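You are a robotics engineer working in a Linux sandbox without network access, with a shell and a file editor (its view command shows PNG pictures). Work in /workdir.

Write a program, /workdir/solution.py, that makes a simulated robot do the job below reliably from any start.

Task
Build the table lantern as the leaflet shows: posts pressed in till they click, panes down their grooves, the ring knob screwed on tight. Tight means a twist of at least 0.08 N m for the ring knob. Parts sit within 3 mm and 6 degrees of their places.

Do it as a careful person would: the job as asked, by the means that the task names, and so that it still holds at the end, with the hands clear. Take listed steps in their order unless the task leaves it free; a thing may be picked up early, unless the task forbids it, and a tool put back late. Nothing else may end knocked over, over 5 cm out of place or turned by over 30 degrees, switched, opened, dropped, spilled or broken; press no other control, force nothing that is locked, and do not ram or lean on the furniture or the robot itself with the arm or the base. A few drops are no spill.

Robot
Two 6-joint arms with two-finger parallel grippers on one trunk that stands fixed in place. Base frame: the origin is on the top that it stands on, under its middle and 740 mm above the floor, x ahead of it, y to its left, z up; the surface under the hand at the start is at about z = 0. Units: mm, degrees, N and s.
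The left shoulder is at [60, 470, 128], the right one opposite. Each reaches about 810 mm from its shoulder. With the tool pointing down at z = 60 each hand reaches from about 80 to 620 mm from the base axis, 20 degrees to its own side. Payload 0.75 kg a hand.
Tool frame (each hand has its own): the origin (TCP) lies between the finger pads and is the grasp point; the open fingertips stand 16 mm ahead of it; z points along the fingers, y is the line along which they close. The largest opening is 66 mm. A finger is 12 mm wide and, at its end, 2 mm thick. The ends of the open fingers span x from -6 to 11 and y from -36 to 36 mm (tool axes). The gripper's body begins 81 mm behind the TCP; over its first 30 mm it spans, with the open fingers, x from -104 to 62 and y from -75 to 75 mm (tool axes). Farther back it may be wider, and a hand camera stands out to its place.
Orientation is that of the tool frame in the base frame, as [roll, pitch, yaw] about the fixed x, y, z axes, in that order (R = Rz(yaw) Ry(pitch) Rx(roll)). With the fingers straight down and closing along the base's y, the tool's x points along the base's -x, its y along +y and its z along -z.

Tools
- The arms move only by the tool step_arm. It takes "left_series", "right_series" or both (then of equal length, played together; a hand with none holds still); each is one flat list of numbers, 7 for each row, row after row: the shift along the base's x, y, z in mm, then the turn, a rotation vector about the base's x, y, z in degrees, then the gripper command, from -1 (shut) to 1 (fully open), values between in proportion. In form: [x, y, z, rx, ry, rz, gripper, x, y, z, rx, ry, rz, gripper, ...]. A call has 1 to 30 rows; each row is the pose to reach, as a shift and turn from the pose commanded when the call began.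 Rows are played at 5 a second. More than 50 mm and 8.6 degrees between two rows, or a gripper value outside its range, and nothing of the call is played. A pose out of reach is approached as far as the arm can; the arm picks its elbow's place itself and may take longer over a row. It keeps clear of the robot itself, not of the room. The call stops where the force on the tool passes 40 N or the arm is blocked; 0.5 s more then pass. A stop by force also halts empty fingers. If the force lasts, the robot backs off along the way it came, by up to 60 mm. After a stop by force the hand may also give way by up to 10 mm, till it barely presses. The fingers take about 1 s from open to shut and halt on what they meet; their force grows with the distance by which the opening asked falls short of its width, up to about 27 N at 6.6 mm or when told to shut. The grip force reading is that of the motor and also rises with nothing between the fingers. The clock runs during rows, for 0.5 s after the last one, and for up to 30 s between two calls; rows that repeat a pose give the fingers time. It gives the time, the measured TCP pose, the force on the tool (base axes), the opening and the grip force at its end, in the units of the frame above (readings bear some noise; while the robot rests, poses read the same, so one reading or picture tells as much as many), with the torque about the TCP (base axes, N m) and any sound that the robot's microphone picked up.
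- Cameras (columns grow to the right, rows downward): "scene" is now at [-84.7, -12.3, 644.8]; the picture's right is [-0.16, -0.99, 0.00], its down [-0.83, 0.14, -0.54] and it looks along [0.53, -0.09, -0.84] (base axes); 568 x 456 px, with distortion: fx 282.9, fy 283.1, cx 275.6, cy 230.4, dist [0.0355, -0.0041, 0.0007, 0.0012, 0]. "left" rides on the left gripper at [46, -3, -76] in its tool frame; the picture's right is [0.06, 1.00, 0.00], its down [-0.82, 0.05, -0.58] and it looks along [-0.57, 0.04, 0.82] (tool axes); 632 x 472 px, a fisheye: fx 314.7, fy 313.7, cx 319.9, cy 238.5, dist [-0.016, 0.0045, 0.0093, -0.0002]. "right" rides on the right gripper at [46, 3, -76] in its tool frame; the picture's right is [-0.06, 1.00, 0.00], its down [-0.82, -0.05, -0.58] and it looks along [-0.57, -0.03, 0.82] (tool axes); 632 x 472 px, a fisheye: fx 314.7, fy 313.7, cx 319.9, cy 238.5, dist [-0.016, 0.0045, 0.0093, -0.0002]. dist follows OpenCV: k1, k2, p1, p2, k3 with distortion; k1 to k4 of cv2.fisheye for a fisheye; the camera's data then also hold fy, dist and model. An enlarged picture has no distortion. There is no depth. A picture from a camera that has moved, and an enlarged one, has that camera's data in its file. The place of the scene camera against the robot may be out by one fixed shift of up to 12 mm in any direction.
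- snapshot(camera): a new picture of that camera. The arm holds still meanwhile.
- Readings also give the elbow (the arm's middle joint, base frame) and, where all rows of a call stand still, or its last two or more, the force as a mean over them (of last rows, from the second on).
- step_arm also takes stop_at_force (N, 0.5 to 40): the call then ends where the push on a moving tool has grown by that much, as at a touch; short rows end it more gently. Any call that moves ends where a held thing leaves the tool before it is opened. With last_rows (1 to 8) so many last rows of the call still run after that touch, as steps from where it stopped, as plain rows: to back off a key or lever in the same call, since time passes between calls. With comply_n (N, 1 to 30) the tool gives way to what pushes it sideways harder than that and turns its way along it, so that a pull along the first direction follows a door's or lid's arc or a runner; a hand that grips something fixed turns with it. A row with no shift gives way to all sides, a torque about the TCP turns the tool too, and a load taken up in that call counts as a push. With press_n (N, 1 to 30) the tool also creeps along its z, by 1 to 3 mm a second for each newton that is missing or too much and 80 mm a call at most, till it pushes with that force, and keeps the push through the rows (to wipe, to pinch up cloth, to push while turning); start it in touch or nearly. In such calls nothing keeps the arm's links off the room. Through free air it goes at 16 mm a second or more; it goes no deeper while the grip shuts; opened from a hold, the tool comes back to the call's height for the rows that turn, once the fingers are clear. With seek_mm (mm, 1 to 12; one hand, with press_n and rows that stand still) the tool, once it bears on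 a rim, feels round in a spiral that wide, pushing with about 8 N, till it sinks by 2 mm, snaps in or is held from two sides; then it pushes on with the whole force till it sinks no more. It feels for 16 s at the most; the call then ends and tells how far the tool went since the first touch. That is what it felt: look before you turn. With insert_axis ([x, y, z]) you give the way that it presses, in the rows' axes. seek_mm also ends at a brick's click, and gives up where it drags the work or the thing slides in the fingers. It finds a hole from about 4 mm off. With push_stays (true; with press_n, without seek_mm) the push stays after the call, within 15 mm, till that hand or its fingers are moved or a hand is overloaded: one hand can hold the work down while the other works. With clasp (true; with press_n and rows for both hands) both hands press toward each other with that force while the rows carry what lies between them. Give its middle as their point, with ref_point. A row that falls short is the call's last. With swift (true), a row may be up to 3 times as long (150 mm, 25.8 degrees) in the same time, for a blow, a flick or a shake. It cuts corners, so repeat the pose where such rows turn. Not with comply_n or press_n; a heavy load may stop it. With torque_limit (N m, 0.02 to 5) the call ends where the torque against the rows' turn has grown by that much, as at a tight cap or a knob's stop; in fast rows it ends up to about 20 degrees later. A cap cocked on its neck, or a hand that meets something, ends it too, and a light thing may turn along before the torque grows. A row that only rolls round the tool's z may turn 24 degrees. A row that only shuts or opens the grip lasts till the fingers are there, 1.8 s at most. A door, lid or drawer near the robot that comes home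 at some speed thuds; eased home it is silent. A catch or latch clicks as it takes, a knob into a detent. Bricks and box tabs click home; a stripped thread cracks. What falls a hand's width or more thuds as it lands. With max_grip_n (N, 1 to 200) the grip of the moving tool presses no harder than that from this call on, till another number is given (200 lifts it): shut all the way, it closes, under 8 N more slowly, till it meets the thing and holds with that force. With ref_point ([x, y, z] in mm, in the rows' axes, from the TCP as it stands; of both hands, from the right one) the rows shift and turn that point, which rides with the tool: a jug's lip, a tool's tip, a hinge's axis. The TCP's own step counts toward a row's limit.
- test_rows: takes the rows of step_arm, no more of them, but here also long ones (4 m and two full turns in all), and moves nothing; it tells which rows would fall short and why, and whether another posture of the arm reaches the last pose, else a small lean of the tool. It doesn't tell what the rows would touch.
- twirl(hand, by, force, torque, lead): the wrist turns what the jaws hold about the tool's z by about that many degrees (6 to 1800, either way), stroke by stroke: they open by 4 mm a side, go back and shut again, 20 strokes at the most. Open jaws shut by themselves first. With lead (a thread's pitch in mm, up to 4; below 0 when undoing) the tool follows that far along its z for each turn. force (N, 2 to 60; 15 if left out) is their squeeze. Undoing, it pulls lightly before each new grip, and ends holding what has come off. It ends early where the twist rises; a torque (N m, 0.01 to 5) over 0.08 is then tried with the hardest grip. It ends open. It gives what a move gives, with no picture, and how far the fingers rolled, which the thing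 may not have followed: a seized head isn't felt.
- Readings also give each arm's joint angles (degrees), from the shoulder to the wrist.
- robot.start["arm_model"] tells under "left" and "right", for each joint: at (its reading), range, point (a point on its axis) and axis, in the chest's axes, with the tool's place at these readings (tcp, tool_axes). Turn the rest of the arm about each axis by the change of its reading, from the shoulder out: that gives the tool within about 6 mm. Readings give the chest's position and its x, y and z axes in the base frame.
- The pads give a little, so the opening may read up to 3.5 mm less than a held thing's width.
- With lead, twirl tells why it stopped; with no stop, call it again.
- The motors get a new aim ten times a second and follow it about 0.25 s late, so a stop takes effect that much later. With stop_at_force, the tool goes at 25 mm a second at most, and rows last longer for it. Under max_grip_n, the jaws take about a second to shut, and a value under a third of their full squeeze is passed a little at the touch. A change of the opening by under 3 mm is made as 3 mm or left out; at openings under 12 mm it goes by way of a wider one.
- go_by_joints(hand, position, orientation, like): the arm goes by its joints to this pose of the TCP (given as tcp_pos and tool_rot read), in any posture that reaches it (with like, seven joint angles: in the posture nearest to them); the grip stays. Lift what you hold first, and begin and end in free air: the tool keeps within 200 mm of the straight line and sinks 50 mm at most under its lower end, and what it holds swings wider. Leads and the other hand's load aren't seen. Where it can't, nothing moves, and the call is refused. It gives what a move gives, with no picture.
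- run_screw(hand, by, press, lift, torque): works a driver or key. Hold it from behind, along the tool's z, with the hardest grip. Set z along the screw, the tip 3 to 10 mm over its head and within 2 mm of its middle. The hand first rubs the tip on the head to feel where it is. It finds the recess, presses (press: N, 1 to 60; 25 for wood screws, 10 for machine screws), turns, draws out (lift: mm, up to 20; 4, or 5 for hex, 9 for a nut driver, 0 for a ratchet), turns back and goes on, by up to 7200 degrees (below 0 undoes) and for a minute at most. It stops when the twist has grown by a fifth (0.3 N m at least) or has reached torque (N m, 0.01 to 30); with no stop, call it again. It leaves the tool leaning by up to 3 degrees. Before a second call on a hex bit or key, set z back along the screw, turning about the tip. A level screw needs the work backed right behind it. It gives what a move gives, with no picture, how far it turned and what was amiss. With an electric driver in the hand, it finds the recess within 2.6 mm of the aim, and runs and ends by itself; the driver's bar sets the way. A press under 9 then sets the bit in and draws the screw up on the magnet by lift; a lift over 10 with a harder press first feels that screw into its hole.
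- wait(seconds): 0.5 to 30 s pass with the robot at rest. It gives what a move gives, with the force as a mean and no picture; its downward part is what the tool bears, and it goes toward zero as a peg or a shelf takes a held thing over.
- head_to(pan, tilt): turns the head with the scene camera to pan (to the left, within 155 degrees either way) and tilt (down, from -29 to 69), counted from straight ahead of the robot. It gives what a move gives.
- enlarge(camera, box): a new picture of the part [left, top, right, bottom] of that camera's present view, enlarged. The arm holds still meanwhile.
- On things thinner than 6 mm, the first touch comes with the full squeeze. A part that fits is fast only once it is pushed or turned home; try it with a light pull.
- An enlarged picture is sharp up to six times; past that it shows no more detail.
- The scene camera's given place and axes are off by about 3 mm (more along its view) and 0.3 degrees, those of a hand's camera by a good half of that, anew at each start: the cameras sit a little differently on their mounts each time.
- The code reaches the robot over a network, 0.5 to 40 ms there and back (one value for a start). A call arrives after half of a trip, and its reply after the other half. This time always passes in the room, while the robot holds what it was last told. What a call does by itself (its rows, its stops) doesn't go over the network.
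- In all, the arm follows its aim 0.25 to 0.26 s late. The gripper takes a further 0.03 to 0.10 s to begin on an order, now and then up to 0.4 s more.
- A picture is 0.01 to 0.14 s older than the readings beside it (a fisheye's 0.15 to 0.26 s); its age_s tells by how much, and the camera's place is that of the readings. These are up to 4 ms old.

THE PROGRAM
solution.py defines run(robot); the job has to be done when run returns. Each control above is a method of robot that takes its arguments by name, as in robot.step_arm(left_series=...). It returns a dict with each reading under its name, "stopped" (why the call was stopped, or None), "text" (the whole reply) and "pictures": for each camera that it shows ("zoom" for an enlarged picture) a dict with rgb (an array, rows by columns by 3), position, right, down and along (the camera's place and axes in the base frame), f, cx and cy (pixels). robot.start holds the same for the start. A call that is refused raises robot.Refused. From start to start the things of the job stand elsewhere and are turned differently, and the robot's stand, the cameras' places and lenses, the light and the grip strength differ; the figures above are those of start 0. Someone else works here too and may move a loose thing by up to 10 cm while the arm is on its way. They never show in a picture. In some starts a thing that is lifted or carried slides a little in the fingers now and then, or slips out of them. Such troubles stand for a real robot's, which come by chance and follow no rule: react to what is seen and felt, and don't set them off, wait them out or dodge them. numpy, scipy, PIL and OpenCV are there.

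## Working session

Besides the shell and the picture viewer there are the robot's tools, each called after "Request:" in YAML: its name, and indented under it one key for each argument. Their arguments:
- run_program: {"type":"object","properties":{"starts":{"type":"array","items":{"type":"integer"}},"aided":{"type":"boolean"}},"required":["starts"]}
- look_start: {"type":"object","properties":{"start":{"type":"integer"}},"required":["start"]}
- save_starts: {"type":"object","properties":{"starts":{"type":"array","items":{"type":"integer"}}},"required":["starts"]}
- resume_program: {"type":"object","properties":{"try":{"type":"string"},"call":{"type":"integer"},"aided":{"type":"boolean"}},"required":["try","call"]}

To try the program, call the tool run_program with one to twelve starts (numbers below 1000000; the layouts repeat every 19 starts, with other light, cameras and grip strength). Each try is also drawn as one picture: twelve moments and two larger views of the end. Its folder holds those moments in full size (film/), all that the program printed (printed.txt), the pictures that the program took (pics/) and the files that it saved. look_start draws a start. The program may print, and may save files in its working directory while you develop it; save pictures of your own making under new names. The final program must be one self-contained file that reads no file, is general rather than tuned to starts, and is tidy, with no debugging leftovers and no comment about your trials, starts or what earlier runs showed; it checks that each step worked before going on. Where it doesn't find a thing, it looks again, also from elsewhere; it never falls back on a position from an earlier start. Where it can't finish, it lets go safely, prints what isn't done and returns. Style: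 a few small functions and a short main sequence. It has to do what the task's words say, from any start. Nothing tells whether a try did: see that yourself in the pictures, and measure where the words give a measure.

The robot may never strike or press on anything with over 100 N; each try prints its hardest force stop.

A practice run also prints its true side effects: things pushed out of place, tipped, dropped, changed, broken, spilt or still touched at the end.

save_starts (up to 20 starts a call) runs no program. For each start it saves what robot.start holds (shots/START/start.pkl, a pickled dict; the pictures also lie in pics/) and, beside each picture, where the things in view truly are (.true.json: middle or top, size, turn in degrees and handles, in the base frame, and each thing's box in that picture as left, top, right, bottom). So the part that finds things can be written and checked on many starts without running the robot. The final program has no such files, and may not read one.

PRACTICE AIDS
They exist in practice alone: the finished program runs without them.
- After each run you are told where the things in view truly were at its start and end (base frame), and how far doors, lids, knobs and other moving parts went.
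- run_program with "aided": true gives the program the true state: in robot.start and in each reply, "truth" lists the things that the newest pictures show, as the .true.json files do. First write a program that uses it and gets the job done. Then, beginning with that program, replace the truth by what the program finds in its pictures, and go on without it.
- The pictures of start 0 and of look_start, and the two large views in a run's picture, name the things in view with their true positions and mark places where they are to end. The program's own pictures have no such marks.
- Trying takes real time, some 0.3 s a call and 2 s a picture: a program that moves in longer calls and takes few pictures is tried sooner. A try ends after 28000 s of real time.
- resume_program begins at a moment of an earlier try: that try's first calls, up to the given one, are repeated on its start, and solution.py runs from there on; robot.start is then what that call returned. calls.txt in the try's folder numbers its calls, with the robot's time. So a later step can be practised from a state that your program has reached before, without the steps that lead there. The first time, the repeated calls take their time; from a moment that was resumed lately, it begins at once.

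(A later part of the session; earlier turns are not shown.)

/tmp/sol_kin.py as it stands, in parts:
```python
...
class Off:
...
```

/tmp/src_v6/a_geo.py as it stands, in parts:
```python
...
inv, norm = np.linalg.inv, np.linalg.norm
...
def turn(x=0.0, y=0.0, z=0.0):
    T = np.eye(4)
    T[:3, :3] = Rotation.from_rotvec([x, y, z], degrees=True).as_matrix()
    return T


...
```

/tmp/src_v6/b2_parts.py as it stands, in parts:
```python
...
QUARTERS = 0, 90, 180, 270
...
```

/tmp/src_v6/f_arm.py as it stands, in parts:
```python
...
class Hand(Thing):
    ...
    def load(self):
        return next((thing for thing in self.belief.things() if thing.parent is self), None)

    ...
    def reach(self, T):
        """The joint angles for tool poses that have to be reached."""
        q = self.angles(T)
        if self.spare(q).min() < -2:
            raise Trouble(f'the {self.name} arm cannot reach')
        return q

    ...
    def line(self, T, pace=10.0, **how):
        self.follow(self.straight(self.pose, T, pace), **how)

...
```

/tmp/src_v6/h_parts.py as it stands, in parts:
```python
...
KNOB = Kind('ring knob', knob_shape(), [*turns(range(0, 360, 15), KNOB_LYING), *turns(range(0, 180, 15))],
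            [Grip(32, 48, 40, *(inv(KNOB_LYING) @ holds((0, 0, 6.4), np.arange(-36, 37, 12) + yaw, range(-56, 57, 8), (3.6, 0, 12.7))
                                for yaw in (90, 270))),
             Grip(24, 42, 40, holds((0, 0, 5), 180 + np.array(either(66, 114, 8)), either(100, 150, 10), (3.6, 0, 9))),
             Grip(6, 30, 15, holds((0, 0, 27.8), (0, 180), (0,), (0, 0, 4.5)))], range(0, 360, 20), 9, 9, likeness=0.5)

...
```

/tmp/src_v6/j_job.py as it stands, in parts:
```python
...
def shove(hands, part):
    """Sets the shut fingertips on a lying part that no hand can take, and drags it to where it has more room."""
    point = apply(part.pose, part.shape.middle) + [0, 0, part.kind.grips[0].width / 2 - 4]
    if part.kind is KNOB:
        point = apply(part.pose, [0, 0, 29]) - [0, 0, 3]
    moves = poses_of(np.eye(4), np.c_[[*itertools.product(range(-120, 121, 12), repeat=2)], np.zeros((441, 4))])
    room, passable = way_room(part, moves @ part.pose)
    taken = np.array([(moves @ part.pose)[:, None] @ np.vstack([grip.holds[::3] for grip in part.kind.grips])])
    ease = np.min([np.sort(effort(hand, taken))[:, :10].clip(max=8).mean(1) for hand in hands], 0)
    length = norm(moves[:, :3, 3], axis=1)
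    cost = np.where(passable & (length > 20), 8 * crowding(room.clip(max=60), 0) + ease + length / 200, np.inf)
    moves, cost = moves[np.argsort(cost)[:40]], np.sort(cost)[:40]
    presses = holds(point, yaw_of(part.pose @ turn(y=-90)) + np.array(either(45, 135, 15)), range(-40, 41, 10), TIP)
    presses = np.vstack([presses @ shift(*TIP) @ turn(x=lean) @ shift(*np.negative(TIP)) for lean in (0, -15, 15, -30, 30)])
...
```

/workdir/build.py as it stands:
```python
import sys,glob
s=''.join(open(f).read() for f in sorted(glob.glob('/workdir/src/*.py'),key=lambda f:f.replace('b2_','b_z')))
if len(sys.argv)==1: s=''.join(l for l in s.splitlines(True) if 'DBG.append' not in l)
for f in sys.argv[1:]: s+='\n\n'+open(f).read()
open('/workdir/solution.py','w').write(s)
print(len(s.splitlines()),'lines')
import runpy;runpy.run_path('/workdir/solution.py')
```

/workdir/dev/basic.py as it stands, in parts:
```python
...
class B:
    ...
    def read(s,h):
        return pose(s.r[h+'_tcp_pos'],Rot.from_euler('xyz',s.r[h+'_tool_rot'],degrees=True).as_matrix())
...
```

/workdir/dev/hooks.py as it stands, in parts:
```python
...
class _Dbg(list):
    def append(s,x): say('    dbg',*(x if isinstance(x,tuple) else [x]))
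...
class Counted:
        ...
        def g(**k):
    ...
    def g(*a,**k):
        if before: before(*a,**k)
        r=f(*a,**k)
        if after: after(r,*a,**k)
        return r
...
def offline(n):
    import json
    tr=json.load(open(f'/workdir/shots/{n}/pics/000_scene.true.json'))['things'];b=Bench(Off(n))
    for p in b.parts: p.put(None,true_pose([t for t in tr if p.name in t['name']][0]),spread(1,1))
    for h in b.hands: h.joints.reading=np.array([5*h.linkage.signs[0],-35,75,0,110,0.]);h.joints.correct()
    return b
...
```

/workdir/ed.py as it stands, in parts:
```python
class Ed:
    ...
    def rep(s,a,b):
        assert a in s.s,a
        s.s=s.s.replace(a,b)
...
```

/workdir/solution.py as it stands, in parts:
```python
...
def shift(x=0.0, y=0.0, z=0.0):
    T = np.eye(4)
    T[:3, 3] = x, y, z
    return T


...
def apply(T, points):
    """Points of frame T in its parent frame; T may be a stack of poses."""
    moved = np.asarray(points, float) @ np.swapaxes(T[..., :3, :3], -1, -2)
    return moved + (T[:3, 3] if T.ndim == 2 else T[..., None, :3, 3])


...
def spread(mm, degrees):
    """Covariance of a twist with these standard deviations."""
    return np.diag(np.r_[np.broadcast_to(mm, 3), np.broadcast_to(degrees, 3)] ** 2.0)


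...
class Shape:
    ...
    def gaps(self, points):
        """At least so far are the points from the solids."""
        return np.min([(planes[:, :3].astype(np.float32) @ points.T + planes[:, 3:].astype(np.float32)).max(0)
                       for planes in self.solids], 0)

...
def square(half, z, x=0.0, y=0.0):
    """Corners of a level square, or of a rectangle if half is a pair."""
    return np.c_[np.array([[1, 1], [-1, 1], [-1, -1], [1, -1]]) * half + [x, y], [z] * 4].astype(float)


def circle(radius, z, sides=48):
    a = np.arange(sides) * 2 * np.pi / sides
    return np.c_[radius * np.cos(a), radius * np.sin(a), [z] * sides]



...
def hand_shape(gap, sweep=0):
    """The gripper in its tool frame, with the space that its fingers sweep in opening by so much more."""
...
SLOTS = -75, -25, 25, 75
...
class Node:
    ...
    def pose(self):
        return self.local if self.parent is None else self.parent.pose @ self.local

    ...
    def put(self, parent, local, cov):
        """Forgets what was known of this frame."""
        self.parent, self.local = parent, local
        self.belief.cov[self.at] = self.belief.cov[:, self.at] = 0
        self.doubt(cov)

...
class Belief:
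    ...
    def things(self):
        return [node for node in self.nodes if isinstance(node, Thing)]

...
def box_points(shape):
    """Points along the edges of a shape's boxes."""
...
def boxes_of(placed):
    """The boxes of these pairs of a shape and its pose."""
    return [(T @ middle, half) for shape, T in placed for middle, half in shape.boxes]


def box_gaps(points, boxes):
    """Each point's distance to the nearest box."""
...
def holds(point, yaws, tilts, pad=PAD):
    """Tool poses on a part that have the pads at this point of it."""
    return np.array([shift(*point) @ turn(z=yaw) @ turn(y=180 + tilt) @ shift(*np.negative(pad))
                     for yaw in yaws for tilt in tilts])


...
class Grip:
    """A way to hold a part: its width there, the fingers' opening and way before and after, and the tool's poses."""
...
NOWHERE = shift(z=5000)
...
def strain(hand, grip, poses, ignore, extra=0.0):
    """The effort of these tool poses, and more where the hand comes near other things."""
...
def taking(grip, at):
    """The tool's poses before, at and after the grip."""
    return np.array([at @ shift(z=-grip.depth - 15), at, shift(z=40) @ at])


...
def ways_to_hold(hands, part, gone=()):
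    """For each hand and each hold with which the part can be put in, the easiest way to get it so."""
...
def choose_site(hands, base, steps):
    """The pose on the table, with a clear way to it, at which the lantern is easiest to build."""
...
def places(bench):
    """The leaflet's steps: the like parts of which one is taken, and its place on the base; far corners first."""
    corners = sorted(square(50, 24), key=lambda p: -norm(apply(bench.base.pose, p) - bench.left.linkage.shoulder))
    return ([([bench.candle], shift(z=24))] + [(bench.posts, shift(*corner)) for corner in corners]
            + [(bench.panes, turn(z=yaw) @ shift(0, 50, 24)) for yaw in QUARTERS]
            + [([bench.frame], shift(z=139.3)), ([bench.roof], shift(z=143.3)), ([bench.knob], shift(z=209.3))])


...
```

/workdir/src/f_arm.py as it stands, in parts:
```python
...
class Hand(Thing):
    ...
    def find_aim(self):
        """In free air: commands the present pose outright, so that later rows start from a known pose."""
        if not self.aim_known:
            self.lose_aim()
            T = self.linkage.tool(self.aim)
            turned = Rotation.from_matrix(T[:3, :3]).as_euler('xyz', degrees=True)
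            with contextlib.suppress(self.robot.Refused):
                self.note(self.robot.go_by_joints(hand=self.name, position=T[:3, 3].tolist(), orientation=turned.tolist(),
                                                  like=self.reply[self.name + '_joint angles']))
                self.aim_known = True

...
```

```bash
cd /workdir && cat dev/hooks.py; tail -12 runs/048_start49/calls.txt | cut -c1-260; ls runs | tail -70 | tr '\n' ' '
```

```text
# ---- development hooks (never part of the final file)
import pickle as _pk, os as _os, time as _time, sys as _sys, traceback as _tb
np.set_printoptions(precision=1,suppress=True,linewidth=220)
LOG=[];CALLS=[0];_t0=_time.time();_F=[None]
def say(*a):
    if _F[0] is None: _F[0]=open('log.txt','w') if 'runs' in _os.getcwd() else _sys.stdout
    print(*a,file=_F[0],flush=True)
class _Dbg(list):
    def append(s,x): say('    dbg',*(x if isinstance(x,tuple) else [x]))
DBG=_Dbg()
class Counted:
    def __init__(s,robot): s._r=robot;s.start=robot.start;s.Refused=robot.Refused;s.truth=robot.start.get('truth');s.clock=0
    def __getattr__(s,n):
        if n.startswith('__'): raise AttributeError(n)
        f=getattr(s._r,n)
        def g(**k):
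            try: r=f(**k)
            except s.Refused as e: CALLS[0]+=1;say('   !! refused',n,e);raise
            CALLS[0]+=1
            if r.get('truth'): s.truth=r['truth']
            s.clock=r.get('clock',s.clock)
            if r.get('stopped') or 'out of reach' in r.get('text',''): say('   !!',n,r.get('stopped'),[l[:200] for l in r['text'].split('\n') if 'out of reach' in l])
            snd=[l for l in r.get('text','').split('\n') if 'heard' in l]
            if snd: say('   ~~',snd)
            return r
        return g
def _draw(view,shape,T,others,name):
    im=((view.rgb/255.)**0.7*255).astype(np.uint8)[:,:,::-1].copy()
    s=visible(view,shape,T,others,1500)
    if len(s[0]):
        d=misfit(view,s,T[None],False)[0]
        for p,e in zip(view.project(apply(T,s[0])),d): cv2.circle(im,tuple(np.rint(p).astype(int)),0 if e<1.5 else 1,(0,255,0) if e<1.5 else (0,0,255),-1)
    cv2.putText(im,name,(65,18),0,.55,(0,255,255),1)
    _os.makedirs('fits',exist_ok=True);cv2.imwrite('fits/'+name.split(' ')[0]+'.jpg',im,[1,88]);return len(s[0])
_fit=fit;_last=[]
def fit(view,shape,T,cov,others,*a):
    f=_fit(view,shape,T,cov,others,*a)
    if not a: _last.append(f.score)
    _V[:]=view,shape,others;return f
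_V=[]
_learn=Camera.learn
def learn(self,thing,f,*a):
    if f.pose is None: say('  not found',thing.name);return False
    C=self.belief.error(self,thing);t=twist_of(inv(thing.pose)@f.pose);view,shape,others=_V;sc='/'.join('%.2f'%x for x in _last);_last.clear()
    if f.score==0: say(f'  [--- c{CALLS[0]}] {self.name}>{thing.name} hidden');return False
    n=_draw(view,shape,f.pose,others,f'{len(LOG):03d} {self.name} {thing.name} {f.score:.2f}');r=_learn(self,thing,f,*a)
    say(f'  [{len(LOG):03d} c{CALLS[0]}] {self.name}>{thing.name} {sc or "%.2f"%f.score} n{n} d{t} chi{t@inv(C+spread(.2,.1))@t:.0f} sd{np.sqrt(np.diag(self.belief.error(self,thing)))}'+('' if r else ' NO'))
    LOG.append(0);return r
Camera.learn=learn
def _wrap(name,before=None,after=None):
    f=globals()[name]
    def g(*a,**k):
        if before: before(*a,**k)
        r=f(*a,**k)
        if after: after(r,*a,**k)
        return r
    globals()[name]=g
def _ft(h): return h.reply[h.name+'_force'],h.reply[h.name+'_ft_torque']
def _stamp(): return f'c{CALLS[0]} t{_B[0].left.robot.clock:.0f} r{_time.time()-_t0:.0f}'
_B=[None];_N=[0]
def _inst(b,parts,seat,place):
    _N[0]=1+sum(p.parent in (b.base,b.roof) and p not in parts for p in b.everything if p is not b.base);save(b,'%02d_c%d'%(_N[0],CALLS[0]));say('==',_N[0],parts[0].name,_stamp())
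_wrap('install',_inst)
_wrap('move_base',lambda b:(save(b,'00_c%d'%CALLS[0]),say('== base',_stamp())))
_wrap('choose',None,lambda r,*a:say(' way %.1f'%r[0].cost,[(h.hand.name,twist_of(h.pose).round().tolist()) for h in r[0].holds]))
_wrap('choose_site',None,lambda r,h,b,s:say(' site',twist_of(r),'from',twist_of(b.pose),_stamp()))
_wrap('grab',None,lambda r,p,H,seen:say(' grabbed gap',H[0].gap,'hold err',twist_of(inv(H[2])@inv(p.local)),'grip',H[0].reply[H[0].name+'_grip_force']))
_wrap('pick',None,lambda r,p,H:say(' lifted',H[0].gap,*_ft(H[0]),_stamp()))
_wrap('line_up',None,lambda r,h,p,s,pl,z:say(' hover',offset(p,s,pl),'q',h.q))
_wrap('enter',None,lambda r,h,p,s,pl:say(' enter',r,offset(p,s,pl),*_ft(h)))
_wrap('put_in',lambda b,h,p,s,pl:(save(b,'%02dp_c%d'%(_N[0],CALLS[0])),say(' put_in',_stamp())),lambda r,b,h,p,s,pl:say(' down',offset(p,s,pl),*_ft(h),h.gap))
_wrap('free_hands',lambda b:(save(b,'free_c%d'%CALLS[0]),say(' FREE',[(h.name,h.gap,h.pose[:3,3]) for h in b.hands if h.load],_stamp())))
_wrap('find',None,lambda r,b,*a:say(' found',*[f'{p.name[:6]}{p.pose[:3,3].round().astype(int)}' for p in b.everything if p.kind is not LEAFLET and p.parent is None]))
_wrap('search',None,lambda r,*a:r[1].score<.63 and say('   search best %.2f'%r[1].score,None if r[0] is None else r[0][:3,3]))
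_wrap('inspect',lambda b,p:say(' inspect',p.name,p.parent and p.parent.name,apply(p.pose,p.shape.middle),p.pose[:3,2]*100,'truth',[(t['centre'],t['yaw'],t['tilt']) for t in getattr(b[0].robot,'truth',None) or [] if p.name in t['name'] and norm(np.subtract(t['centre'],apply(p.pose,p.shape.middle)))<45]),lambda r,b,p:say(' inspected',r,apply(p.pose,p.shape.middle),p.pose[:3,2]*100,_stamp()))
_wrap('shove',lambda h,p:(save(_B[0],'shove_c%d'%CALLS[0]),say(' shove',apply(p.pose,p.shape.middle),_stamp())),lambda r,h,p:say(' shoved to',apply(p.pose,p.shape.middle),_stamp()))
_wrap('peer',None,lambda r,h,*a,**k:say(' peer',h.name,h.q))
_Ti=Trouble.__init__
def _ti(s,*a): say(' TROUBLE',*a,'c%d'%CALLS[0]);_Ti(s,*a)
Trouble.__init__=_ti
def true_pose(t):
    x,y,z=t['centre'];n=t['name']
    if 'knob' in n: return shift(x,y,z)@turn(z=t['yaw'])@turn(x=t['tilt']+.5*(t['tilt']>100))@shift(z=-23)
    if 'bees' in n and t['tilt']>80: return shift(x,y,0)@turn(z=t['yaw']+90)@shift(-35,0,20)@turn(y=90)
    dz={'cast':17,'snow':57,'bees':35,'top ':6,'corn':56,'post':10.5,'pane':12.5}.get(n[:4],37.5 if 'roof' in n else 132.5)
    T=shift(x,y,z-dz)@turn(z=t['yaw'])
    if abs(T[2,3])<1.1: T[2,3]=0
    return T
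class _P(_pk.Pickler):
    def persistent_id(s,o):
        if isinstance(o,Counted): return 'robot'
        if isinstance(o,type) and globals().get(o.__name__) is o: return o.__name__
        if isinstance(o,(Kind,Grip,Shape)):
            for k,v in globals().items():
                if v is o: return k
                if isinstance(v,Kind):
                    if v.shape is o: return k+'.shape'
                    for i,g in enumerate(v.grips):
                        if g is o: return f'{k}.grips[{i}]'
def save(bench,tag):
    if "runs" not in _os.getcwd(): return
    with open(f'state_{tag}.pkl','wb') as f: _P(f).dump((bench,CALLS[0],_N[0]))
def load(robot,path):
    class U(_pk.Unpickler):
        def persistent_load(s,k): return robot if k=='robot' else eval(k)
    bench,CALLS[0],_N[0]=U(open(path,'rb')).load();_B[0]=bench
    for p in bench.everything: p.__dict__.setdefault('started',False);p.__dict__.setdefault('fell',None);p.__dict__.setdefault('missed',[])
    return bench
class Off:
    Refused=KeyError;clock=0
    def __init__(s,n): s.start=_pk.load(open(f'/workdir/shots/{n}/start.pkl','rb'))
def offline(n):
    import json
    tr=json.load(open(f'/workdir/shots/{n}/pics/000_scene.true.json'))['things'];b=Bench(Off(n))
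    for p in b.parts: p.put(None,true_pose([t for t in tr if p.name in t['name']][0]),spread(1,1))
    for h in b.hands: h.joints.reading=np.array([5*h.linkage.signs[0],-35,75,0,110,0.]);h.joints.correct()
    return b
_Bi=Bench.__init__
def _bi(s,r): _B[0]=s;_Bi(s,r)
Bench.__init__=_bi
_run=run;STATE=None
def go_on(robot,path):
    import glob
    b=load(robot,glob.glob('/workdir/runs/'+path+'*')[0]);steps=[(ps,pl) for ps,pl in places(b) if ps and not any(p.parent in (b.base,b.roof) and norm(p.local[:3,3]-pl[:3,3])<9 for p in b.everything)]
    try: build(b,steps)
    except Trouble as t: print('not done')
    free_hands(b)
def run(robot):
    try: go_on(Counted(robot),STATE) if STATE else _run(Counted(robot))
    except Exception: say(_tb.format_exc());raise
    finally: say('END',_stamp());print('END',_stamp(),'step',_N[0])
613 1006.0 s step_arm
614 1006.7 s step_arm
615 1007.4 s step_arm
616 1008.1 s step_arm
617 1008.9 s step_arm
618 1010.4 s step_arm
619 1011.7 s step_arm
620 1011.7 s enlarge
621 1012.7 s enlarge
622 1023.5 s step_arm
623 1024.2 s step_arm
624 1028.5 s step_arm
027_start9 028_start1 028_start10 028_start14 028_start18 028_start2 028_start4 028_start7 028_start9 029_start1 030_start1 031_start1 032_start1 033_start1 034_start1 035_start1 036_start1 037_start1 038_start1 039_start1 040_start12 040_start3 041_start0 041_start11 041_start15 041_start6 042_start12 042_start3 043_start19 043_start20 043_start21 043_start22 043_start23 043_start24 043_start25 043_start26 043_start27 043_start28 043_start29 043_start30 044_start14 044_start18 044_start7 045_start18 045_start7 046_start31 046_start32 046_start33 046_start34 046_start35 046_start36 046_start37 046_start38 046_start39 046_start40 046_start41 046_start42 047_start1 048_start43 048_start44 048_start45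 048_start46 048_start47 048_start48 048_start49 048_start50 048_start51 048_start52 048_start53 048_start54 
```

```bash
cd /workdir && python3 - <<'E'
from ed import Ed
with Ed('src/h_parts.py') as e: e.rep("(0, 0, 4.5)))], range(0, 360, 20), 9, 9, likeness=0.5)","(0, 0, 4.5)))], QUARTERS, 9, 9, likeness=0.5)")
with Ed('src/j_job.py') as e: e.rep("""        if part.kind is KNOB:
            place = place @ turn(z=hand.reach(seat.pose @ place @ inv(part.local))[5] + 160)
""","""        if part.kind is KNOB:   # square to the roof, with the wrist wound back
            place = place @ turn(z=(hand.reach(seat.pose @ place @ inv(part.local))[5] + 160) // 90 * 90)
""")
E
head -30 dev/side.py; cat dev/drops.py | head -20; python3 - <<'E'
import cv2,json,numpy as np
out=[]
for n in range(19):
    im=cv2.imread(f'/workdir/shots/{n}/pics/000_scene.png');j=json.load(open(f'/workdir/shots/{n}/pics/000_scene.json'))
    X,Y=np.meshgrid(np.arange(1000,-300,-6.5),np.arange(1000,-1000,-6.5),indexing='ij')
    P=np.stack([X,Y,0*X],-1)-j['position'];R=np.array([j['right'],j['down'],j['along']]);c=P@R.T
    px,_=cv2.projectPoints(c.reshape(-1,3),np.zeros(3),np.zeros(3),np.array([[j['f'],0,j['cx']],[0,j.get('fy',j['f']),j['cy']],[0,0,1]]),np.array(j.get('dist',[0]*5),float))
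    px=px.reshape(*X.shape,2).astype(np.float32);o=cv2.remap(im,px[...,0],px[...,1],cv2.INTER_LINEAR)
    for y in (600,-600): cv2.line(o,(int((1000-y)/6.5),0),(int((1000-y)/6.5),400),(0,255,0),1)
    for x in (0,700): cv2.line(o,(0,int((1000-x)/6.5)),(400,int((1000-x)/6.5)),(0,255,0),1)
    cv2.putText(o,str(n),(3,15),0,.5,(0,255,255));out.append(o)
out.append(0*o)
cv2.imwrite('/tmp/m.jpg',np.vstack([np.hstack(out[i:i+4]) for i in range(0,20,4)]))
E
```

```text
exec(open('/workdir/dev/dims.py').read())
L=pickle.load(open('/workdir/runs/008_start4/log.pkl','rb'));ims=[]
for l in [l for l in L if l['tag'].startswith('side')][0::2]:
    v=View(l['pic'],campose(l['pic']));T=l['other'];A=carry(inv(T)@v.pose)
    f=fit([v],hand_shape(66),T,A@spread(6,2)@A.T+spread(8,2),tries=8000);T=f.pose;print(f.score)
    im=draw(v,hand_shape(66),T,sc=1)
    for b in hand_balls(66):
        p=apply(inv(v.pose)@T,b[:3]);cv2.circle(im,tuple(v.pixels(p).astype(int)),max(1,int(b[3]*v.f/p[2])),(0,255,255),1)
    ims.append(im)
tile(ims,3,'/tmp/m.png')
# offline: the scene views after each practice drop
exec(open('/workdir/solution.py').read())
CASES=[('041_start0',[(436,306,27),(467,15,2),(456,100,19),(463,73,18)]),('041_start6',[(576,350,2),(407,428,18),(356,151,44),(327,173,45)]),
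('041_start11',[(424,152,2),(406,133,16),(420,143,16),(414,133,21)]),('041_start15',[(474,444,19),(347,57,67),(543,248,48)]),
('040_start3',[(252,-103,20),(350,138,8),(223,253,8)]),('040_start12',[(523,-236,24),(391,104,18)])]
def cases():
    for run_,truths in CASES:
        log=open(f'runs/{run_}/log.txt').read();cs=[int(c) for c in re.findall(r'dropped for practice c(\d+)',log)]
        for c,t in zip(cs,truths): yield run_,c,np.array(t,float)
    yield '028_start9',155,np.array([329,46,33.])
def case(run_,c):
    P=picnums(run_);b=load(Off(int(run_.split('start')[1])),f'runs/{run_}/state_free_c{c}.pkl')
    part=[h.load for h in b.hands if h.load][0];part.lose()
    for h in b.hands: h.joints.reading=np.array([5*h.linkage.signs[0],-35,75,0,110,0.]);h.joints.correct()
    calls=[int(l.split()[0]) for l in open(f'runs/{run_}/calls.txt') if ' enlarge' in l and int(l.split()[0])>c]
    run12=[k for k in calls[:16] if k-calls[0]==calls.index(k)]
    return b,part,View(stitched([pic(run_,P[k]) for k in run12],850),b.scene.pose)
if __name__=='__main__':
    say=lambda *a:None
    sel=list(map(int,_sys.argv[1:]))
```

View /tmp/m.jpg

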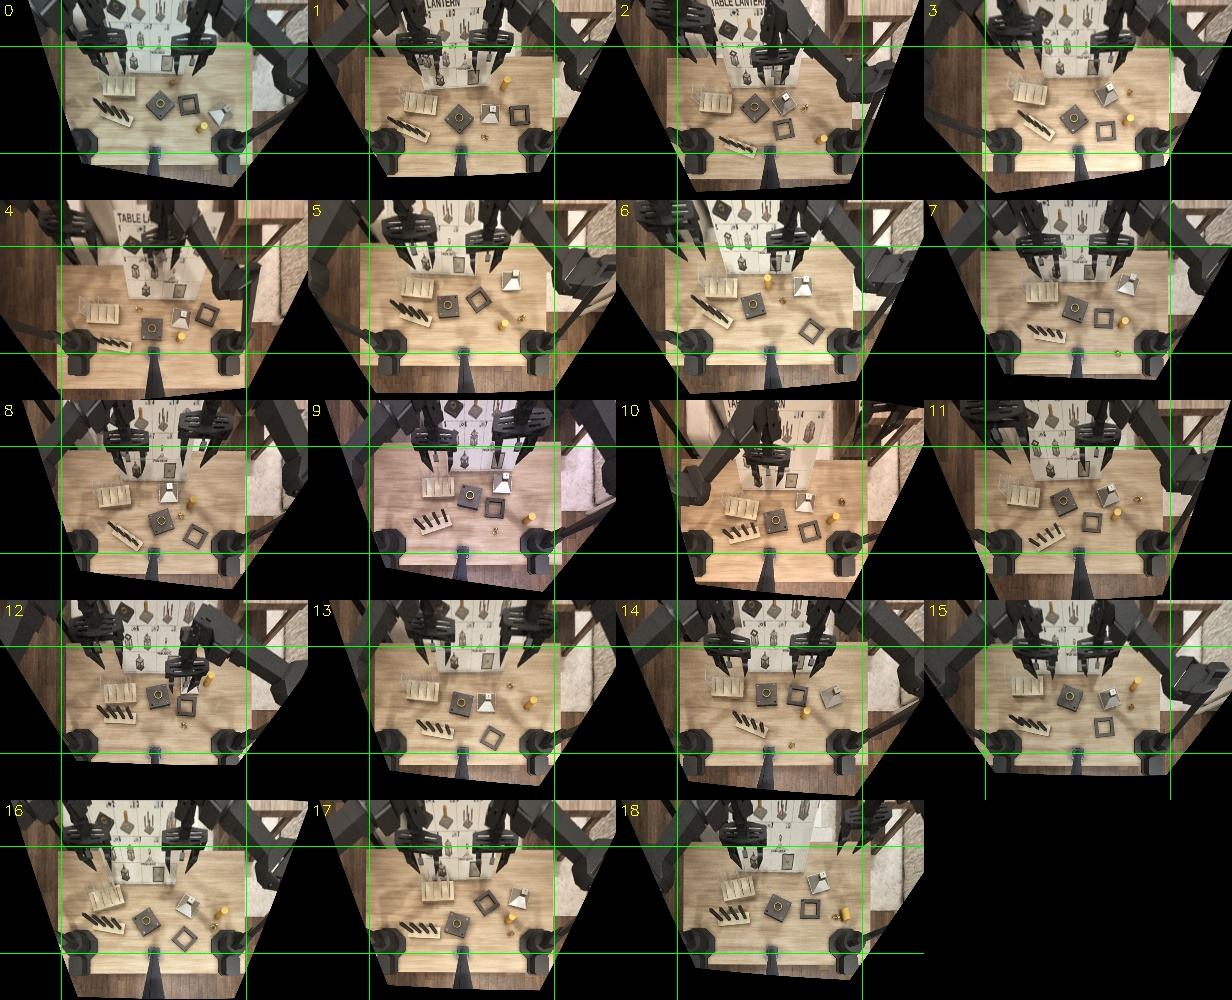

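```bash
cd /workdir && python3 build.py dev/hooks.py && cat > dev/corr.py <<'E'
exec(open('/workdir/solution.py').read())
from scipy import ndimage
say=lambda *a:None
rng=np.random.default_rng(0);ims=[];tot=[]
G=5;xs=np.arange(0,700,G);ys=np.arange(-700,700,G)
for n in range(19):
    b=offline(n);site=choose_site(b.hands,b.base,places(b));b.base.put(None,site,spread(1,1))
    for p in b.posts+b.panes+[b.candle]: p.put(None,NOWHERE,spread(1,1))
    boxes=boxes_of((t.shape,t.pose) for t in b.base.belief.things() if not isinstance(t,Hand))[1:]
    X,Y=np.meshgrid(xs,ys,indexing='ij');D=box_gaps(np.stack([X,Y,0*X+3],-1),boxes)
    reach=np.minimum(np.hypot(X-60,Y-470),np.hypot(X-60,Y+470))<600
    yaws=np.arange(0,180,7.5);C=[]
    for a in yaws:
        k=np.zeros((33,33),np.uint8);cv2.fillConvexPoly(k,np.rint((apply(turn(z=a),square((45.5,57),0))[:,[1,0]]/G+16)*16).astype(np.int32),1,8,4)
        C.append(cv2.erode(D.astype(np.float32),k))
    C=np.array(C);res=[]
    im=np.dstack([(D>0)*255]*3).astype(np.uint8)
    def conn(F,sl):
        l,_=ndimage.label(F,np.ones((3,)*F.ndim));g=np.unique(l[...,60:110,sl]);return np.isin(l,g[g>0])
    out={}
    for m in (0.01,):
        F=(C>m)&reach
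        out['tl']=np.array([conn(f,-24) for f in F]);out['tr']=np.array([conn(f,24) for f in F])
        F3=np.concatenate([F]*3);out['rl']=conn(F3,-24)[24:48];out['rr']=conn(F3,24)[24:48]
    while len(res)<300:
        s=apply(b.pane_board.pose,[rng.choice(SLOTS),0,0]);p=s+(site[:3,3]-s)*rng.random()+rng.normal(0,60,3);a=rng.integers(24)
        i,j=int(p[0]/G),int((p[1]+700)/G)
        if 0<=i<len(xs) and C[a,i,j]>0.01:
            r=[out[k][a,i,j] for k in ('tl','tr','rl','rr')];res.append([r[0],r[0]|r[1],r[2],r[2]|r[3]])
            cv2.circle(im,(j,i),1,(0,200,0) if r[0] else (255,0,0) if r[1] else (0,200,255) if r[2]|r[3] else (0,0,255),-1)
    print(n,np.mean(res,0).round(2).tolist(),flush=True);tot.append(np.mean(res,0));ims.append(im[::-1,::-1])
print(np.mean(tot,0).round(2).tolist());ims.append(0*im)
cv2.imwrite('/tmp/m.png',np.vstack([np.hstack(ims[i:i+4]) for i in range(0,20,4)]))
E
export OMP_NUM_THREADS=1 OPENBLAS_NUM_THREADS=1; time python3 dev/corr.py
```

```text
1980 lines
0 [0.14, 0.14, 0.14, 0.14]
1 [0.33, 0.61, 0.33, 1.0]
2 [0.31, 0.31, 0.95, 0.95]
3 [0.29, 0.41, 0.29, 1.0]
4 [0.13, 0.13, 0.13, 0.13]
5 [0.21, 0.47, 0.21, 0.47]
6 [0.07, 0.13, 0.07, 0.18]
7 [0.57, 0.89, 0.57, 1.0]
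8 [0.54, 0.54, 0.57, 0.57]
9 [0.31, 0.35, 0.4, 0.4]
10 [0.67, 0.67, 0.68, 0.68]
11 [0.69, 0.69, 1.0, 1.0]
12 [0.16, 0.49, 0.16, 0.98]
13 [0.55, 0.65, 0.55, 0.99]
14 [0.3, 0.3, 1.0, 1.0]
15 [0.64, 0.83, 1.0, 1.0]
16 [0.2, 0.33, 0.2, 0.97]
17 [0.75, 0.84, 0.75, 0.85]
18 [0.15, 0.15, 0.15, 0.15]
[0.37, 0.47, 0.48, 0.71]
real	4m33.700s
user	4m20.375s
sys	0m12.706s
```

View /tmp/m.png

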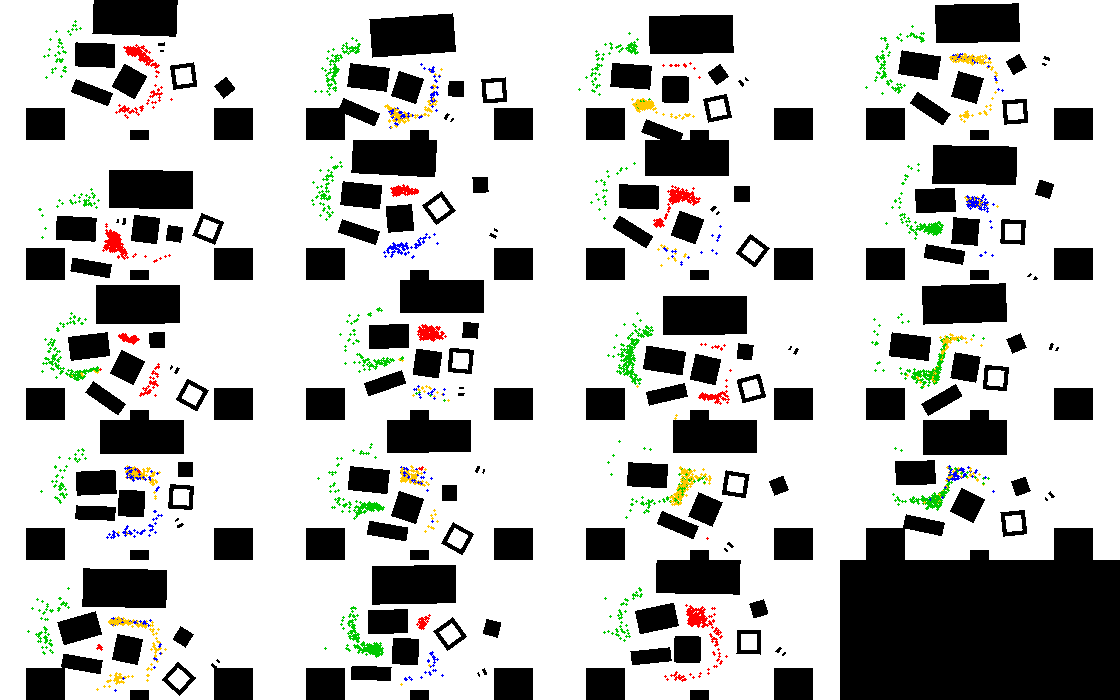

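```bash
cd /workdir && for r in 041_start0 041_start6 041_start11 041_start15 046_start42; do echo "#### $r"; ls runs/$r/state_* | sed 's/.*state_//' | tr '\n' ' '; echo; grep -E "inspect|dropped|practice" runs/$r/log.txt | cut -c1-200 | head -24; done; cat dev/torture.py; sed -n 20,40p dev/drops.py
```

```text
#### 041_start0
00_c27.pkl 00_c39.pkl 00_c62.pkl 01_c77.pkl 01p_c84.pkl 02_c104.pkl 02p_c115.pkl 03_c139.pkl 03p_c149.pkl 04_c165.pkl 04p_c174.pkl 05_c198.pkl 05p_c208.pkl 06_c223.pkl 06_c284.pkl 06_c319.pkl 06_c395.pkl 06_c449.pkl 06p_c232.pkl 07p_c291.pkl 08p_c326.pkl 09p_c403.pkl free_c234.pkl free_c284.pkl free_c29.pkl free_c293.pkl free_c319.pkl free_c328.pkl free_c395.pkl free_c405.pkl free_c449.pkl free_c50.pkl 
 TROUBLE dropped for practice c234
 inspect pane pane board [431.5 294.7  64. ] [  0.1   3.1 100. ] truth [([436.0, 306.0, 27.0], -2.0, 90)]
 inspected False [431.5 294.7  64. ] [  0.1   3.1 100. ] c250 t487 r727
 inspect pane None [426.9 236.8  69. ] [92.2 37.9 -7.5] truth [([423.0, 244.0, 64.0], -2.0, 4), ([422.0, 199.0, 64.0], -2.0, 2)]
 inspected False [426.9 236.8  69. ] [92.2 37.9 -7.5] c265 t539 r811
 inspect pane None [ 574.  -194.     1.5] [ 13.9 -99.    0. ] truth []
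 inspected False [ 574.  -194.     1.5] [ 13.9 -99.    0. ] c273 t582 r884
 inspect pane None [598.  498.    1.5] [   0. -100.    0.] truth []
 inspected False [598.  498.    1.5] [   0. -100.    0.] c282 t630 r967
 TROUBLE dropped for practice c293
 inspect pane None [474.   14.    1.5] [ 13.9 -99.    0. ] truth [([467.0, 15.0, 2.0], -176.0, 90)]
 inspected True [471.5  10.2   1.5] [  6.  -99.8  -0. ] c317 t701 r1075
 TROUBLE dropped for practice c328
 inspect pane base [342.8  21.7  81.1] [ -0.2  -0.  100. ] truth []
 inspected False [342.8  21.7  81.1] [ -0.2  -0.  100. ] c347 t759 r1132
 inspect pane None [443.6  -5.   34. ] [ 6.2 99.8 -1.5] truth [([467.0, 1.0, 2.0], -178.0, 90)]
 inspected False [443.6  -5.   34. ] [ 6.2 99.8 -1.5] c362 t809 r1208
 inspect pane None [415.   84.7  71.5] [-45.8 -83.7  30. ] truth []
 inspected False [415.   84.7  71.5] [-45.8 -83.7  30. ] c368 t830 r1225
 inspect pane None [423.1  -2.2  57. ] [ 31.3  90.5 -28.9] truth []
 inspected False [423.1  -2.2  57. ] [ 31.3  90.5 -28.9] c374 t850 r1241
 inspect pane None [ 478.  -558.     1.5] [13.9 99.   0. ] truth []
 inspected False [ 478.  -558.     1.5] [13.9 99.   0. ] c382 t893 r1308
 inspect pane None [461.5  99.7  19.5] [-100.    -1.1   -1.2] truth [([456.0, 100.0, 19.0], 92.0, 90)]
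#### 041_start6
00_c30.pkl 00_c53.pkl 01_c53.pkl 01p_c61.pkl 02_c82.pkl 02p_c92.pkl 03_c126.pkl 03p_c136.pkl 04_c154.pkl 04p_c163.pkl 05_c178.pkl 05p_c187.pkl 06_c204.pkl 06_c247.pkl 06_c294.pkl 06_c359.pkl 06_c406.pkl 06p_c213.pkl 07p_c254.pkl 08p_c302.pkl 09p_c366.pkl free_c215.pkl free_c247.pkl free_c256.pkl free_c294.pkl free_c304.pkl free_c359.pkl free_c368.pkl free_c39.pkl free_c408.pkl free_c409.pkl 
 TROUBLE dropped for practice c215
 inspect pane None [582.  354.    1.5] [   0. -100.    0.] truth [([576.0, 350.0, 2.0], -179.0, 90)]
 inspected True [582.5 350.3   1.5] [   1.7 -100.     0. ] c245 t439 r712
 TROUBLE dropped for practice c256
 inspect pane pane board [419.3 330.5  63.9] [  0.1   3.1 100. ] truth []
 inspected False [419.3 330.5  63.9] [  0.1   3.1 100. ] c278 t490 r783
 inspect pane None [409.5 427.2  24.8] [  3.   94.9 -31.2] truth [([407.0, 428.0, 18.0], -2.0, 108)]
 inspected True [413.7 429.   20.8] [  2.9  95.  -31. ] c292 t524 r851
 TROUBLE dropped for practice c304
 inspect pane None [489.8 218.1  65.7] [ 63.5  -5.3 -77.1] truth []
 inspected False [489.8 218.1  65.7] [ 63.5  -5.3 -77.1] c343 t640 r1039
 inspect pane None [525.5 199.2  60.3] [ 29.9 -11.9  94.7] truth []
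 inspected False [525.5 199.2  60.3] [ 29.9 -11.9  94.7] c349 t661 r1056
 inspect pane None [ 562.  -490.     1.5] [   0. -100.    0.] truth []
 inspected False [ 562.  -490.     1.5] [   0. -100.    0.] c352 t670 r1062
 TROUBLE dropped for practice c368
 inspect pane base [336.4  94.2  81. ] [  0.1  -0.2 100. ] truth []
 inspected False [336.4  94.2  81. ] [  0.1  -0.2 100. ] c390 t764 r1189
 inspect pane None [322.8 168.2  60.4] [-67.7  73.6  -0.9] truth [([356.0, 151.0, 44.0], -137.0, 90), ([327.0, 173.0, 45.0], -137.0, 90)]
 inspected True [330.8 173.8  46.7] [-67.7  73.6   1. ] c404 t799 r1256
#### 041_start11
00_c30.pkl 01_c45.pkl 01p_c52.pkl 02_c71.pkl 02p_c81.pkl 03_c100.pkl 03p_c111.pkl 04_c126.pkl 04p_c137.pkl 05_c158.pkl 05p_c168.pkl 06_c184.pkl 06_c239.pkl 06_c280.pkl 06_c321.pkl 06_c362.pkl 06p_c193.pkl 07p_c246.pkl 08p_c287.pkl 09p_c328.pkl free_c195.pkl free_c239.pkl free_c248.pkl free_c280.pkl free_c289.pkl free_c321.pkl free_c330.pkl free_c362.pkl 
 TROUBLE dropped for practice c195
 inspect pane None [578.  550.    1.5] [ 7.  99.8  0. ] truth []
 inspected False [578.  550.    1.5] [ 7.  99.8  0. ] c237 t510 r792
 TROUBLE dropped for practice c248
 inspect pane None [404.8 130.9  14.6] [-15.9  98.7   0. ] truth [([425.0, 152.0, 2.0], 8.0, 90), ([406.0, 133.0, 16.0], 9.0, 90)]
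 inspected True [404.6 131.9  14. ] [-16.   98.7   0.3] c278 t578 r904
 TROUBLE dropped for practice c289
 inspect pane None [442.  142.    1.5] [99.9  3.5  0. ] truth [([424.0, 152.0, 2.0], 8.0, 90), ([404.0, 133.0, 16.0], 7.0, 90), ([420.0, 143.0, 16.0], -89.0, 103)]
 inspected True [420.5 140.6  16.4] [ 97.7   1.1 -21.2] c319 t649 r1016
 TROUBLE dropped for practice c330
 inspect pane None [422.9 148.6  19.2] [-97.7  -2.9  21. ] truth [([424.0, 152.0, 2.0], 8.0, 90), ([407.0, 137.0, 15.0], 8.0, 90), ([423.0, 151.0, 15.0], -88.0, 103), ([414.0, 133.0, 21.0], -70.0, 78)
 inspected True [423.  149.6  17.1] [-97.4  -3.1  22.2] c360 t716 r1114
#### 041_start15
00_c30.pkl 00_c45.pkl 01_c61.pkl 01p_c70.pkl 02_c88.pkl 02p_c99.pkl 03_c122.pkl 03p_c131.pkl 04_c147.pkl 04p_c156.pkl 05_c215.pkl 05p_c224.pkl 06_c240.pkl 06_c286.pkl 06_c333.pkl 06_c374.pkl 06_c403.pkl 06p_c249.pkl 07p_c293.pkl 08p_c340.pkl 09p_c381.pkl 09p_c417.pkl free_c251.pkl free_c286.pkl free_c295.pkl free_c32.pkl free_c333.pkl free_c342.pkl free_c374.pkl free_c383.pkl free_c434.pkl 
 TROUBLE dropped for practice c251
 inspect pane pane board [426.5 395.1  63.9] [ -0.1   3.1 100. ] truth []
 inspected False [426.5 395.1  63.9] [ -0.1   3.1 100. ] c270 t481 r744
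 inspect pane None [460.8 437.9  28.8] [ -0.3  94.6 -32.3] truth [([474.0, 444.0, 19.0], 0.0, 109)]
 inspected True [468.4 443.6  22.6] [ -0.3  94.8 -31.9] c284 t515 r820
 TROUBLE dropped for practice c295
 inspect pane base [272.2  18.9  81. ] [  0.1  -0.  100. ] truth []
 inspected False [272.2  18.9  81. ] [  0.1  -0.  100. ] c317 t572 r888
 inspect pane None [341.8  55.6  69. ] [-85.2 -52.4   0.4] truth [([347.0, 57.0, 67.0], 121.0, 90)]
 inspected True [344.9  55.7  66.9] [-85.  -52.7  -0.3] c331 t608 r965
 TROUBLE dropped for practice c342
 inspect pane None [536.7 248.3  47.9] [-56.3  -0.2 -82.7] truth [([543.0, 248.0, 48.0], -90.0, 34)]
 inspected True [536.7 248.2  49.6] [-55.9  -0.2 -82.9] c372 t675 r1068
 TROUBLE dropped for practice c383
 inspect pane base [290.1 117.2  81. ] [  0.1  -0.  100. ] truth [([294.0, 118.0, 81.0], -11.0, 0)]
 inspected True [290.3 116.5  81. ] [ -0.   -0.3 100. ] c401 t711 r1110
#### 046_start42
00_c28.pkl 01_c42.pkl 01p_c49.pkl 02_c78.pkl 02p_c89.pkl 03_c109.pkl 03p_c118.pkl 04_c164.pkl 04p_c173.pkl 05_c194.pkl 05p_c205.pkl 06_c224.pkl 06p_c234.pkl 07_c259.pkl 07p_c280.pkl 08_c301.pkl 08p_c310.pkl 09_c328.pkl 09_c377.pkl 09_c401.pkl 09_c425.pkl 09_c443.pkl 09_c467.pkl 09_c491.pkl 09p_c339.pkl free_c340.pkl free_c377.pkl free_c401.pkl free_c425.pkl free_c443.pkl free_c467.pkl free_c491.pkl 
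 inspect pane None [298.  102.9  20.4] [-34.8 -93.1 -10.9] truth []
 inspected True [298.3 102.6  21.5] [-34.8 -93.1 -11.1] c376 t725 r1555
 inspect pane None [298.3 102.6  21.5] [34.8 93.1 11.1] truth []
 inspected True [298.5 102.7  21.6] [34.7 93.1 11.1] c400 t780 r1649
 inspect pane None [298.4 102.7  21.7] [34.7 93.1 11.2] truth []
 inspected True [298.5 102.7  21.6] [34.7 93.1 11.2] c424 t838 r1760
 inspect pane None [298.6 102.7  21.5] [34.6 93.1 11.2] truth []
 inspected True [298.7 102.7  21.5] [34.7 93.1 11.2] c442 t880 r1824
 inspect pane None [298.7 102.7  21.5] [34.7 93.1 11.2] truth []
 inspected True [298.7 102.7  21.5] [34.7 93.1 11.2] c466 t932 r1897
 inspect pane None [298.7 102.8  21.6] [34.7 93.1 11.2] truth []
 inspected True [298.7 102.8  21.5] [34.7 93.1 11.2] c490 t990 r1980
# practice only: opens the fingers on the way, to rehearse finding a dropped part
DROPS=globals().get('DROPS',{1:1,2:1,3:1,4:1,5:1,10:1,11:1,12:1});_arm=[False];_rng=[None]
_play=Hand.play
def play(self,aims):
    if _arm[0] and self.load and len(aims)>8 and self.load.hold and DROPS.get(_N[0],0)>0:
        if _rng[0] is None: _rng[0]=np.random.default_rng(int(abs(self.robot.start['left_tcp_pos'][0])*1000)+CALLS[0])
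        DROPS[_N[0]]-=1;k=int(_rng[0].integers(3,len(aims)-2));_play(self,aims[:k]);self.opening=min(66,self.gap+25);_play(self,[aims[k]]*3);self.opening=0
        say(' DROP at row',k,'of',len(aims),apply(self.load.pose,self.load.shape.middle));self.lose_aim();raise Trouble('dropped for practice')
    _play(self,aims)
Hand.play=play
_travel=travel
def travel(hand,goal):
    _arm[0]=_sys._getframe(1).f_code.co_name in('put_in','hand_over')
    try: _travel(hand,goal)
    finally: _arm[0]=False
    sel=list(map(int,_sys.argv[1:]))
    for i,(run_,c,t) in enumerate(cases()):
        if i not in sel: continue
        b,part,view=case(run_,c)
        for p in b.parts[1:4]: b.scene.see(view,p)
        t0=_time.time();G=b.scene.guesses(view,part)
        print(i,run_,part.name,'fell',part.fell,'true',t,[int(norm(apply(T,part.shape.middle)-t)) for T,_ in G],'%.0fs'%(_time.time()-t0),flush=True)
```

```bash
cd /workdir && cat > dev/sc1.py <<'E'
exec(open('/workdir/solution.py').read())
say=lambda *a:None
CASES=[('041_start0','06_c395'),('041_start0','06_c449'),('041_start6','06_c294'),('041_start6','06_c406'),('041_start11','06_c280'),('041_start11','06_c321'),('041_start11','06_c362'),('041_start15','06_c286'),('041_start15','06_c333'),('041_start15','06_c374'),('046_start42','09_c377')]
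def get(r,s):
    b=load(Off(int(r.split('start')[1])%19),f'runs/{r}/state_{s}.pkl')
    ps=[p for p in b.panes if p.haunts and not p.lost and p.parent is None]
    return b,ps[-1] if ps else None
if __name__=='__main__':
  flat=np.vstack([shift(z=57) @ turn(y=edge) @ holds((x, 0, 31 if edge % 180 else 42), (0, 180), range(-40, 41, 20)) for edge in QUARTERS for x in (-35,-18, 0,18, 35)])
  for r,s in CASES:
    b,p=get(r,s)
    if p is None: print(r,s,'none');continue
    print(r,s,'mid',apply(p.pose,p.shape.middle),'slope %.0f'%np.degrees(np.arccos(abs(p.pose[2,1]))),'low %.1f'%apply(p.pose,box_points(p.shape))[:,2].min(),'plain',min(w.cost for w in ways_to_hold(b.hands,p)))
    for gap in (44,66):
      G=Grip(gap,gap,40,np.eye(4)[None]);row=[]
      for sl in (10,20,30,40,50,60):
        S=np.array([shift(z=-2)@turn(x=side*sl)@shift(0,-side*(gap/2-6),2) for side in (1,-1)]+[shift(z=-2)@turn(x=side*sl)@shift(0,side*(gap/2-6),2) for side in (1,-1)])
        H=(flat[:,None]@S).reshape(-1,4,4)
        ok=hand_shape(gap).gaps(apply(inv(H),square((45.5,57),0)@turn(x=90)[:3,:3].T+[0,0,57]).reshape(-1,3).astype(np.float32))
        pts=np.array([[x,0,z] for x in np.linspace(-45.5,45.5,24) for z in np.linspace(0,114,30)])
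        H=H[hand_shape(gap).gaps(apply(inv(H),pts).reshape(-1,3).astype(np.float32)).reshape(len(H),-1).min(1)>2]
        H=H[(p.pose@H)[:,2,2]<0]
        c=[strain(h,G,taking(G,p.pose@H),[p]) for h in b.hands] if len(H) else [np.array([np.inf])]*2
        row.append('%d:%d/%s'%(sl,len(H),','.join('%d@%.0f'%(np.isfinite(x).sum(),x.min()) for x in c)))
      print('   ',gap,*row,flush=True)
E
export OMP_NUM_THREADS=1 OPENBLAS_NUM_THREADS=1; time python3 dev/sc1.py
```

```text
041_start0 06_c395 none
041_start0 06_c449 mid [472.6  -3.7   4.3] slope 0 low 2.5 plain inf
    44 10:400/0@inf,0@inf 20:172/0@inf,0@inf 30:136/0@inf,0@inf 40:128/0@inf,0@inf 50:120/0@inf,0@inf 60:84/0@inf,0@inf
    66 10:400/0@inf,0@inf 20:172/0@inf,0@inf 30:136/0@inf,0@inf 40:128/0@inf,0@inf 50:120/0@inf,0@inf 60:84/0@inf,0@inf
041_start6 06_c294 none
041_start6 06_c406 mid [330.8 173.8  46.7] slope 79 low 1.2 plain 8.616813377939392
    44 10:400/39@1,1@6 20:172/15@1,0@inf 30:136/14@1,0@inf 40:128/14@2,0@inf 50:120/22@3,0@inf 60:84/17@4,0@inf
    66 10:400/36@1,0@inf 20:172/15@1,0@inf 30:136/14@1,0@inf 40:128/18@2,0@inf 50:120/24@3,0@inf 60:84/17@5,0@inf
041_start11 06_c280 none
041_start11 06_c321 none
041_start11 06_c362 mid [423.  149.6  17.1] slope 13 low 1.9 plain inf
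    44 10:400/0@inf,0@inf 20:172/0@inf,0@inf 30:136/0@inf,0@inf 40:128/0@inf,0@inf 50:120/6@4,0@inf 60:84/4@3,0@inf
    66 10:400/0@inf,0@inf 20:172/0@inf,0@inf 30:136/0@inf,0@inf 40:128/1@9,0@inf 50:120/8@4,0@inf 60:84/4@3,0@inf
041_start15 06_c286 none
041_start15 06_c333 none
041_start15 06_c374 none
046_start42 09_c377 mid [298.3 102.6  21.5] slope 21 low -1.7 plain inf
    44 10:400/0@inf,0@inf 20:172/12@8,0@inf 30:136/18@5,0@inf 40:128/19@3,0@inf 50:120/22@2,0@inf 60:84/22@1,6@3
    66 10:400/1@12,0@inf 20:172/26@8,0@inf 30:136/18@4,0@inf 40:128/18@2,0@inf 50:120/22@2,1@5 60:84/22@1,4@3
real	0m18.544s
user	0m15.627s
sys	0m2.756s
```

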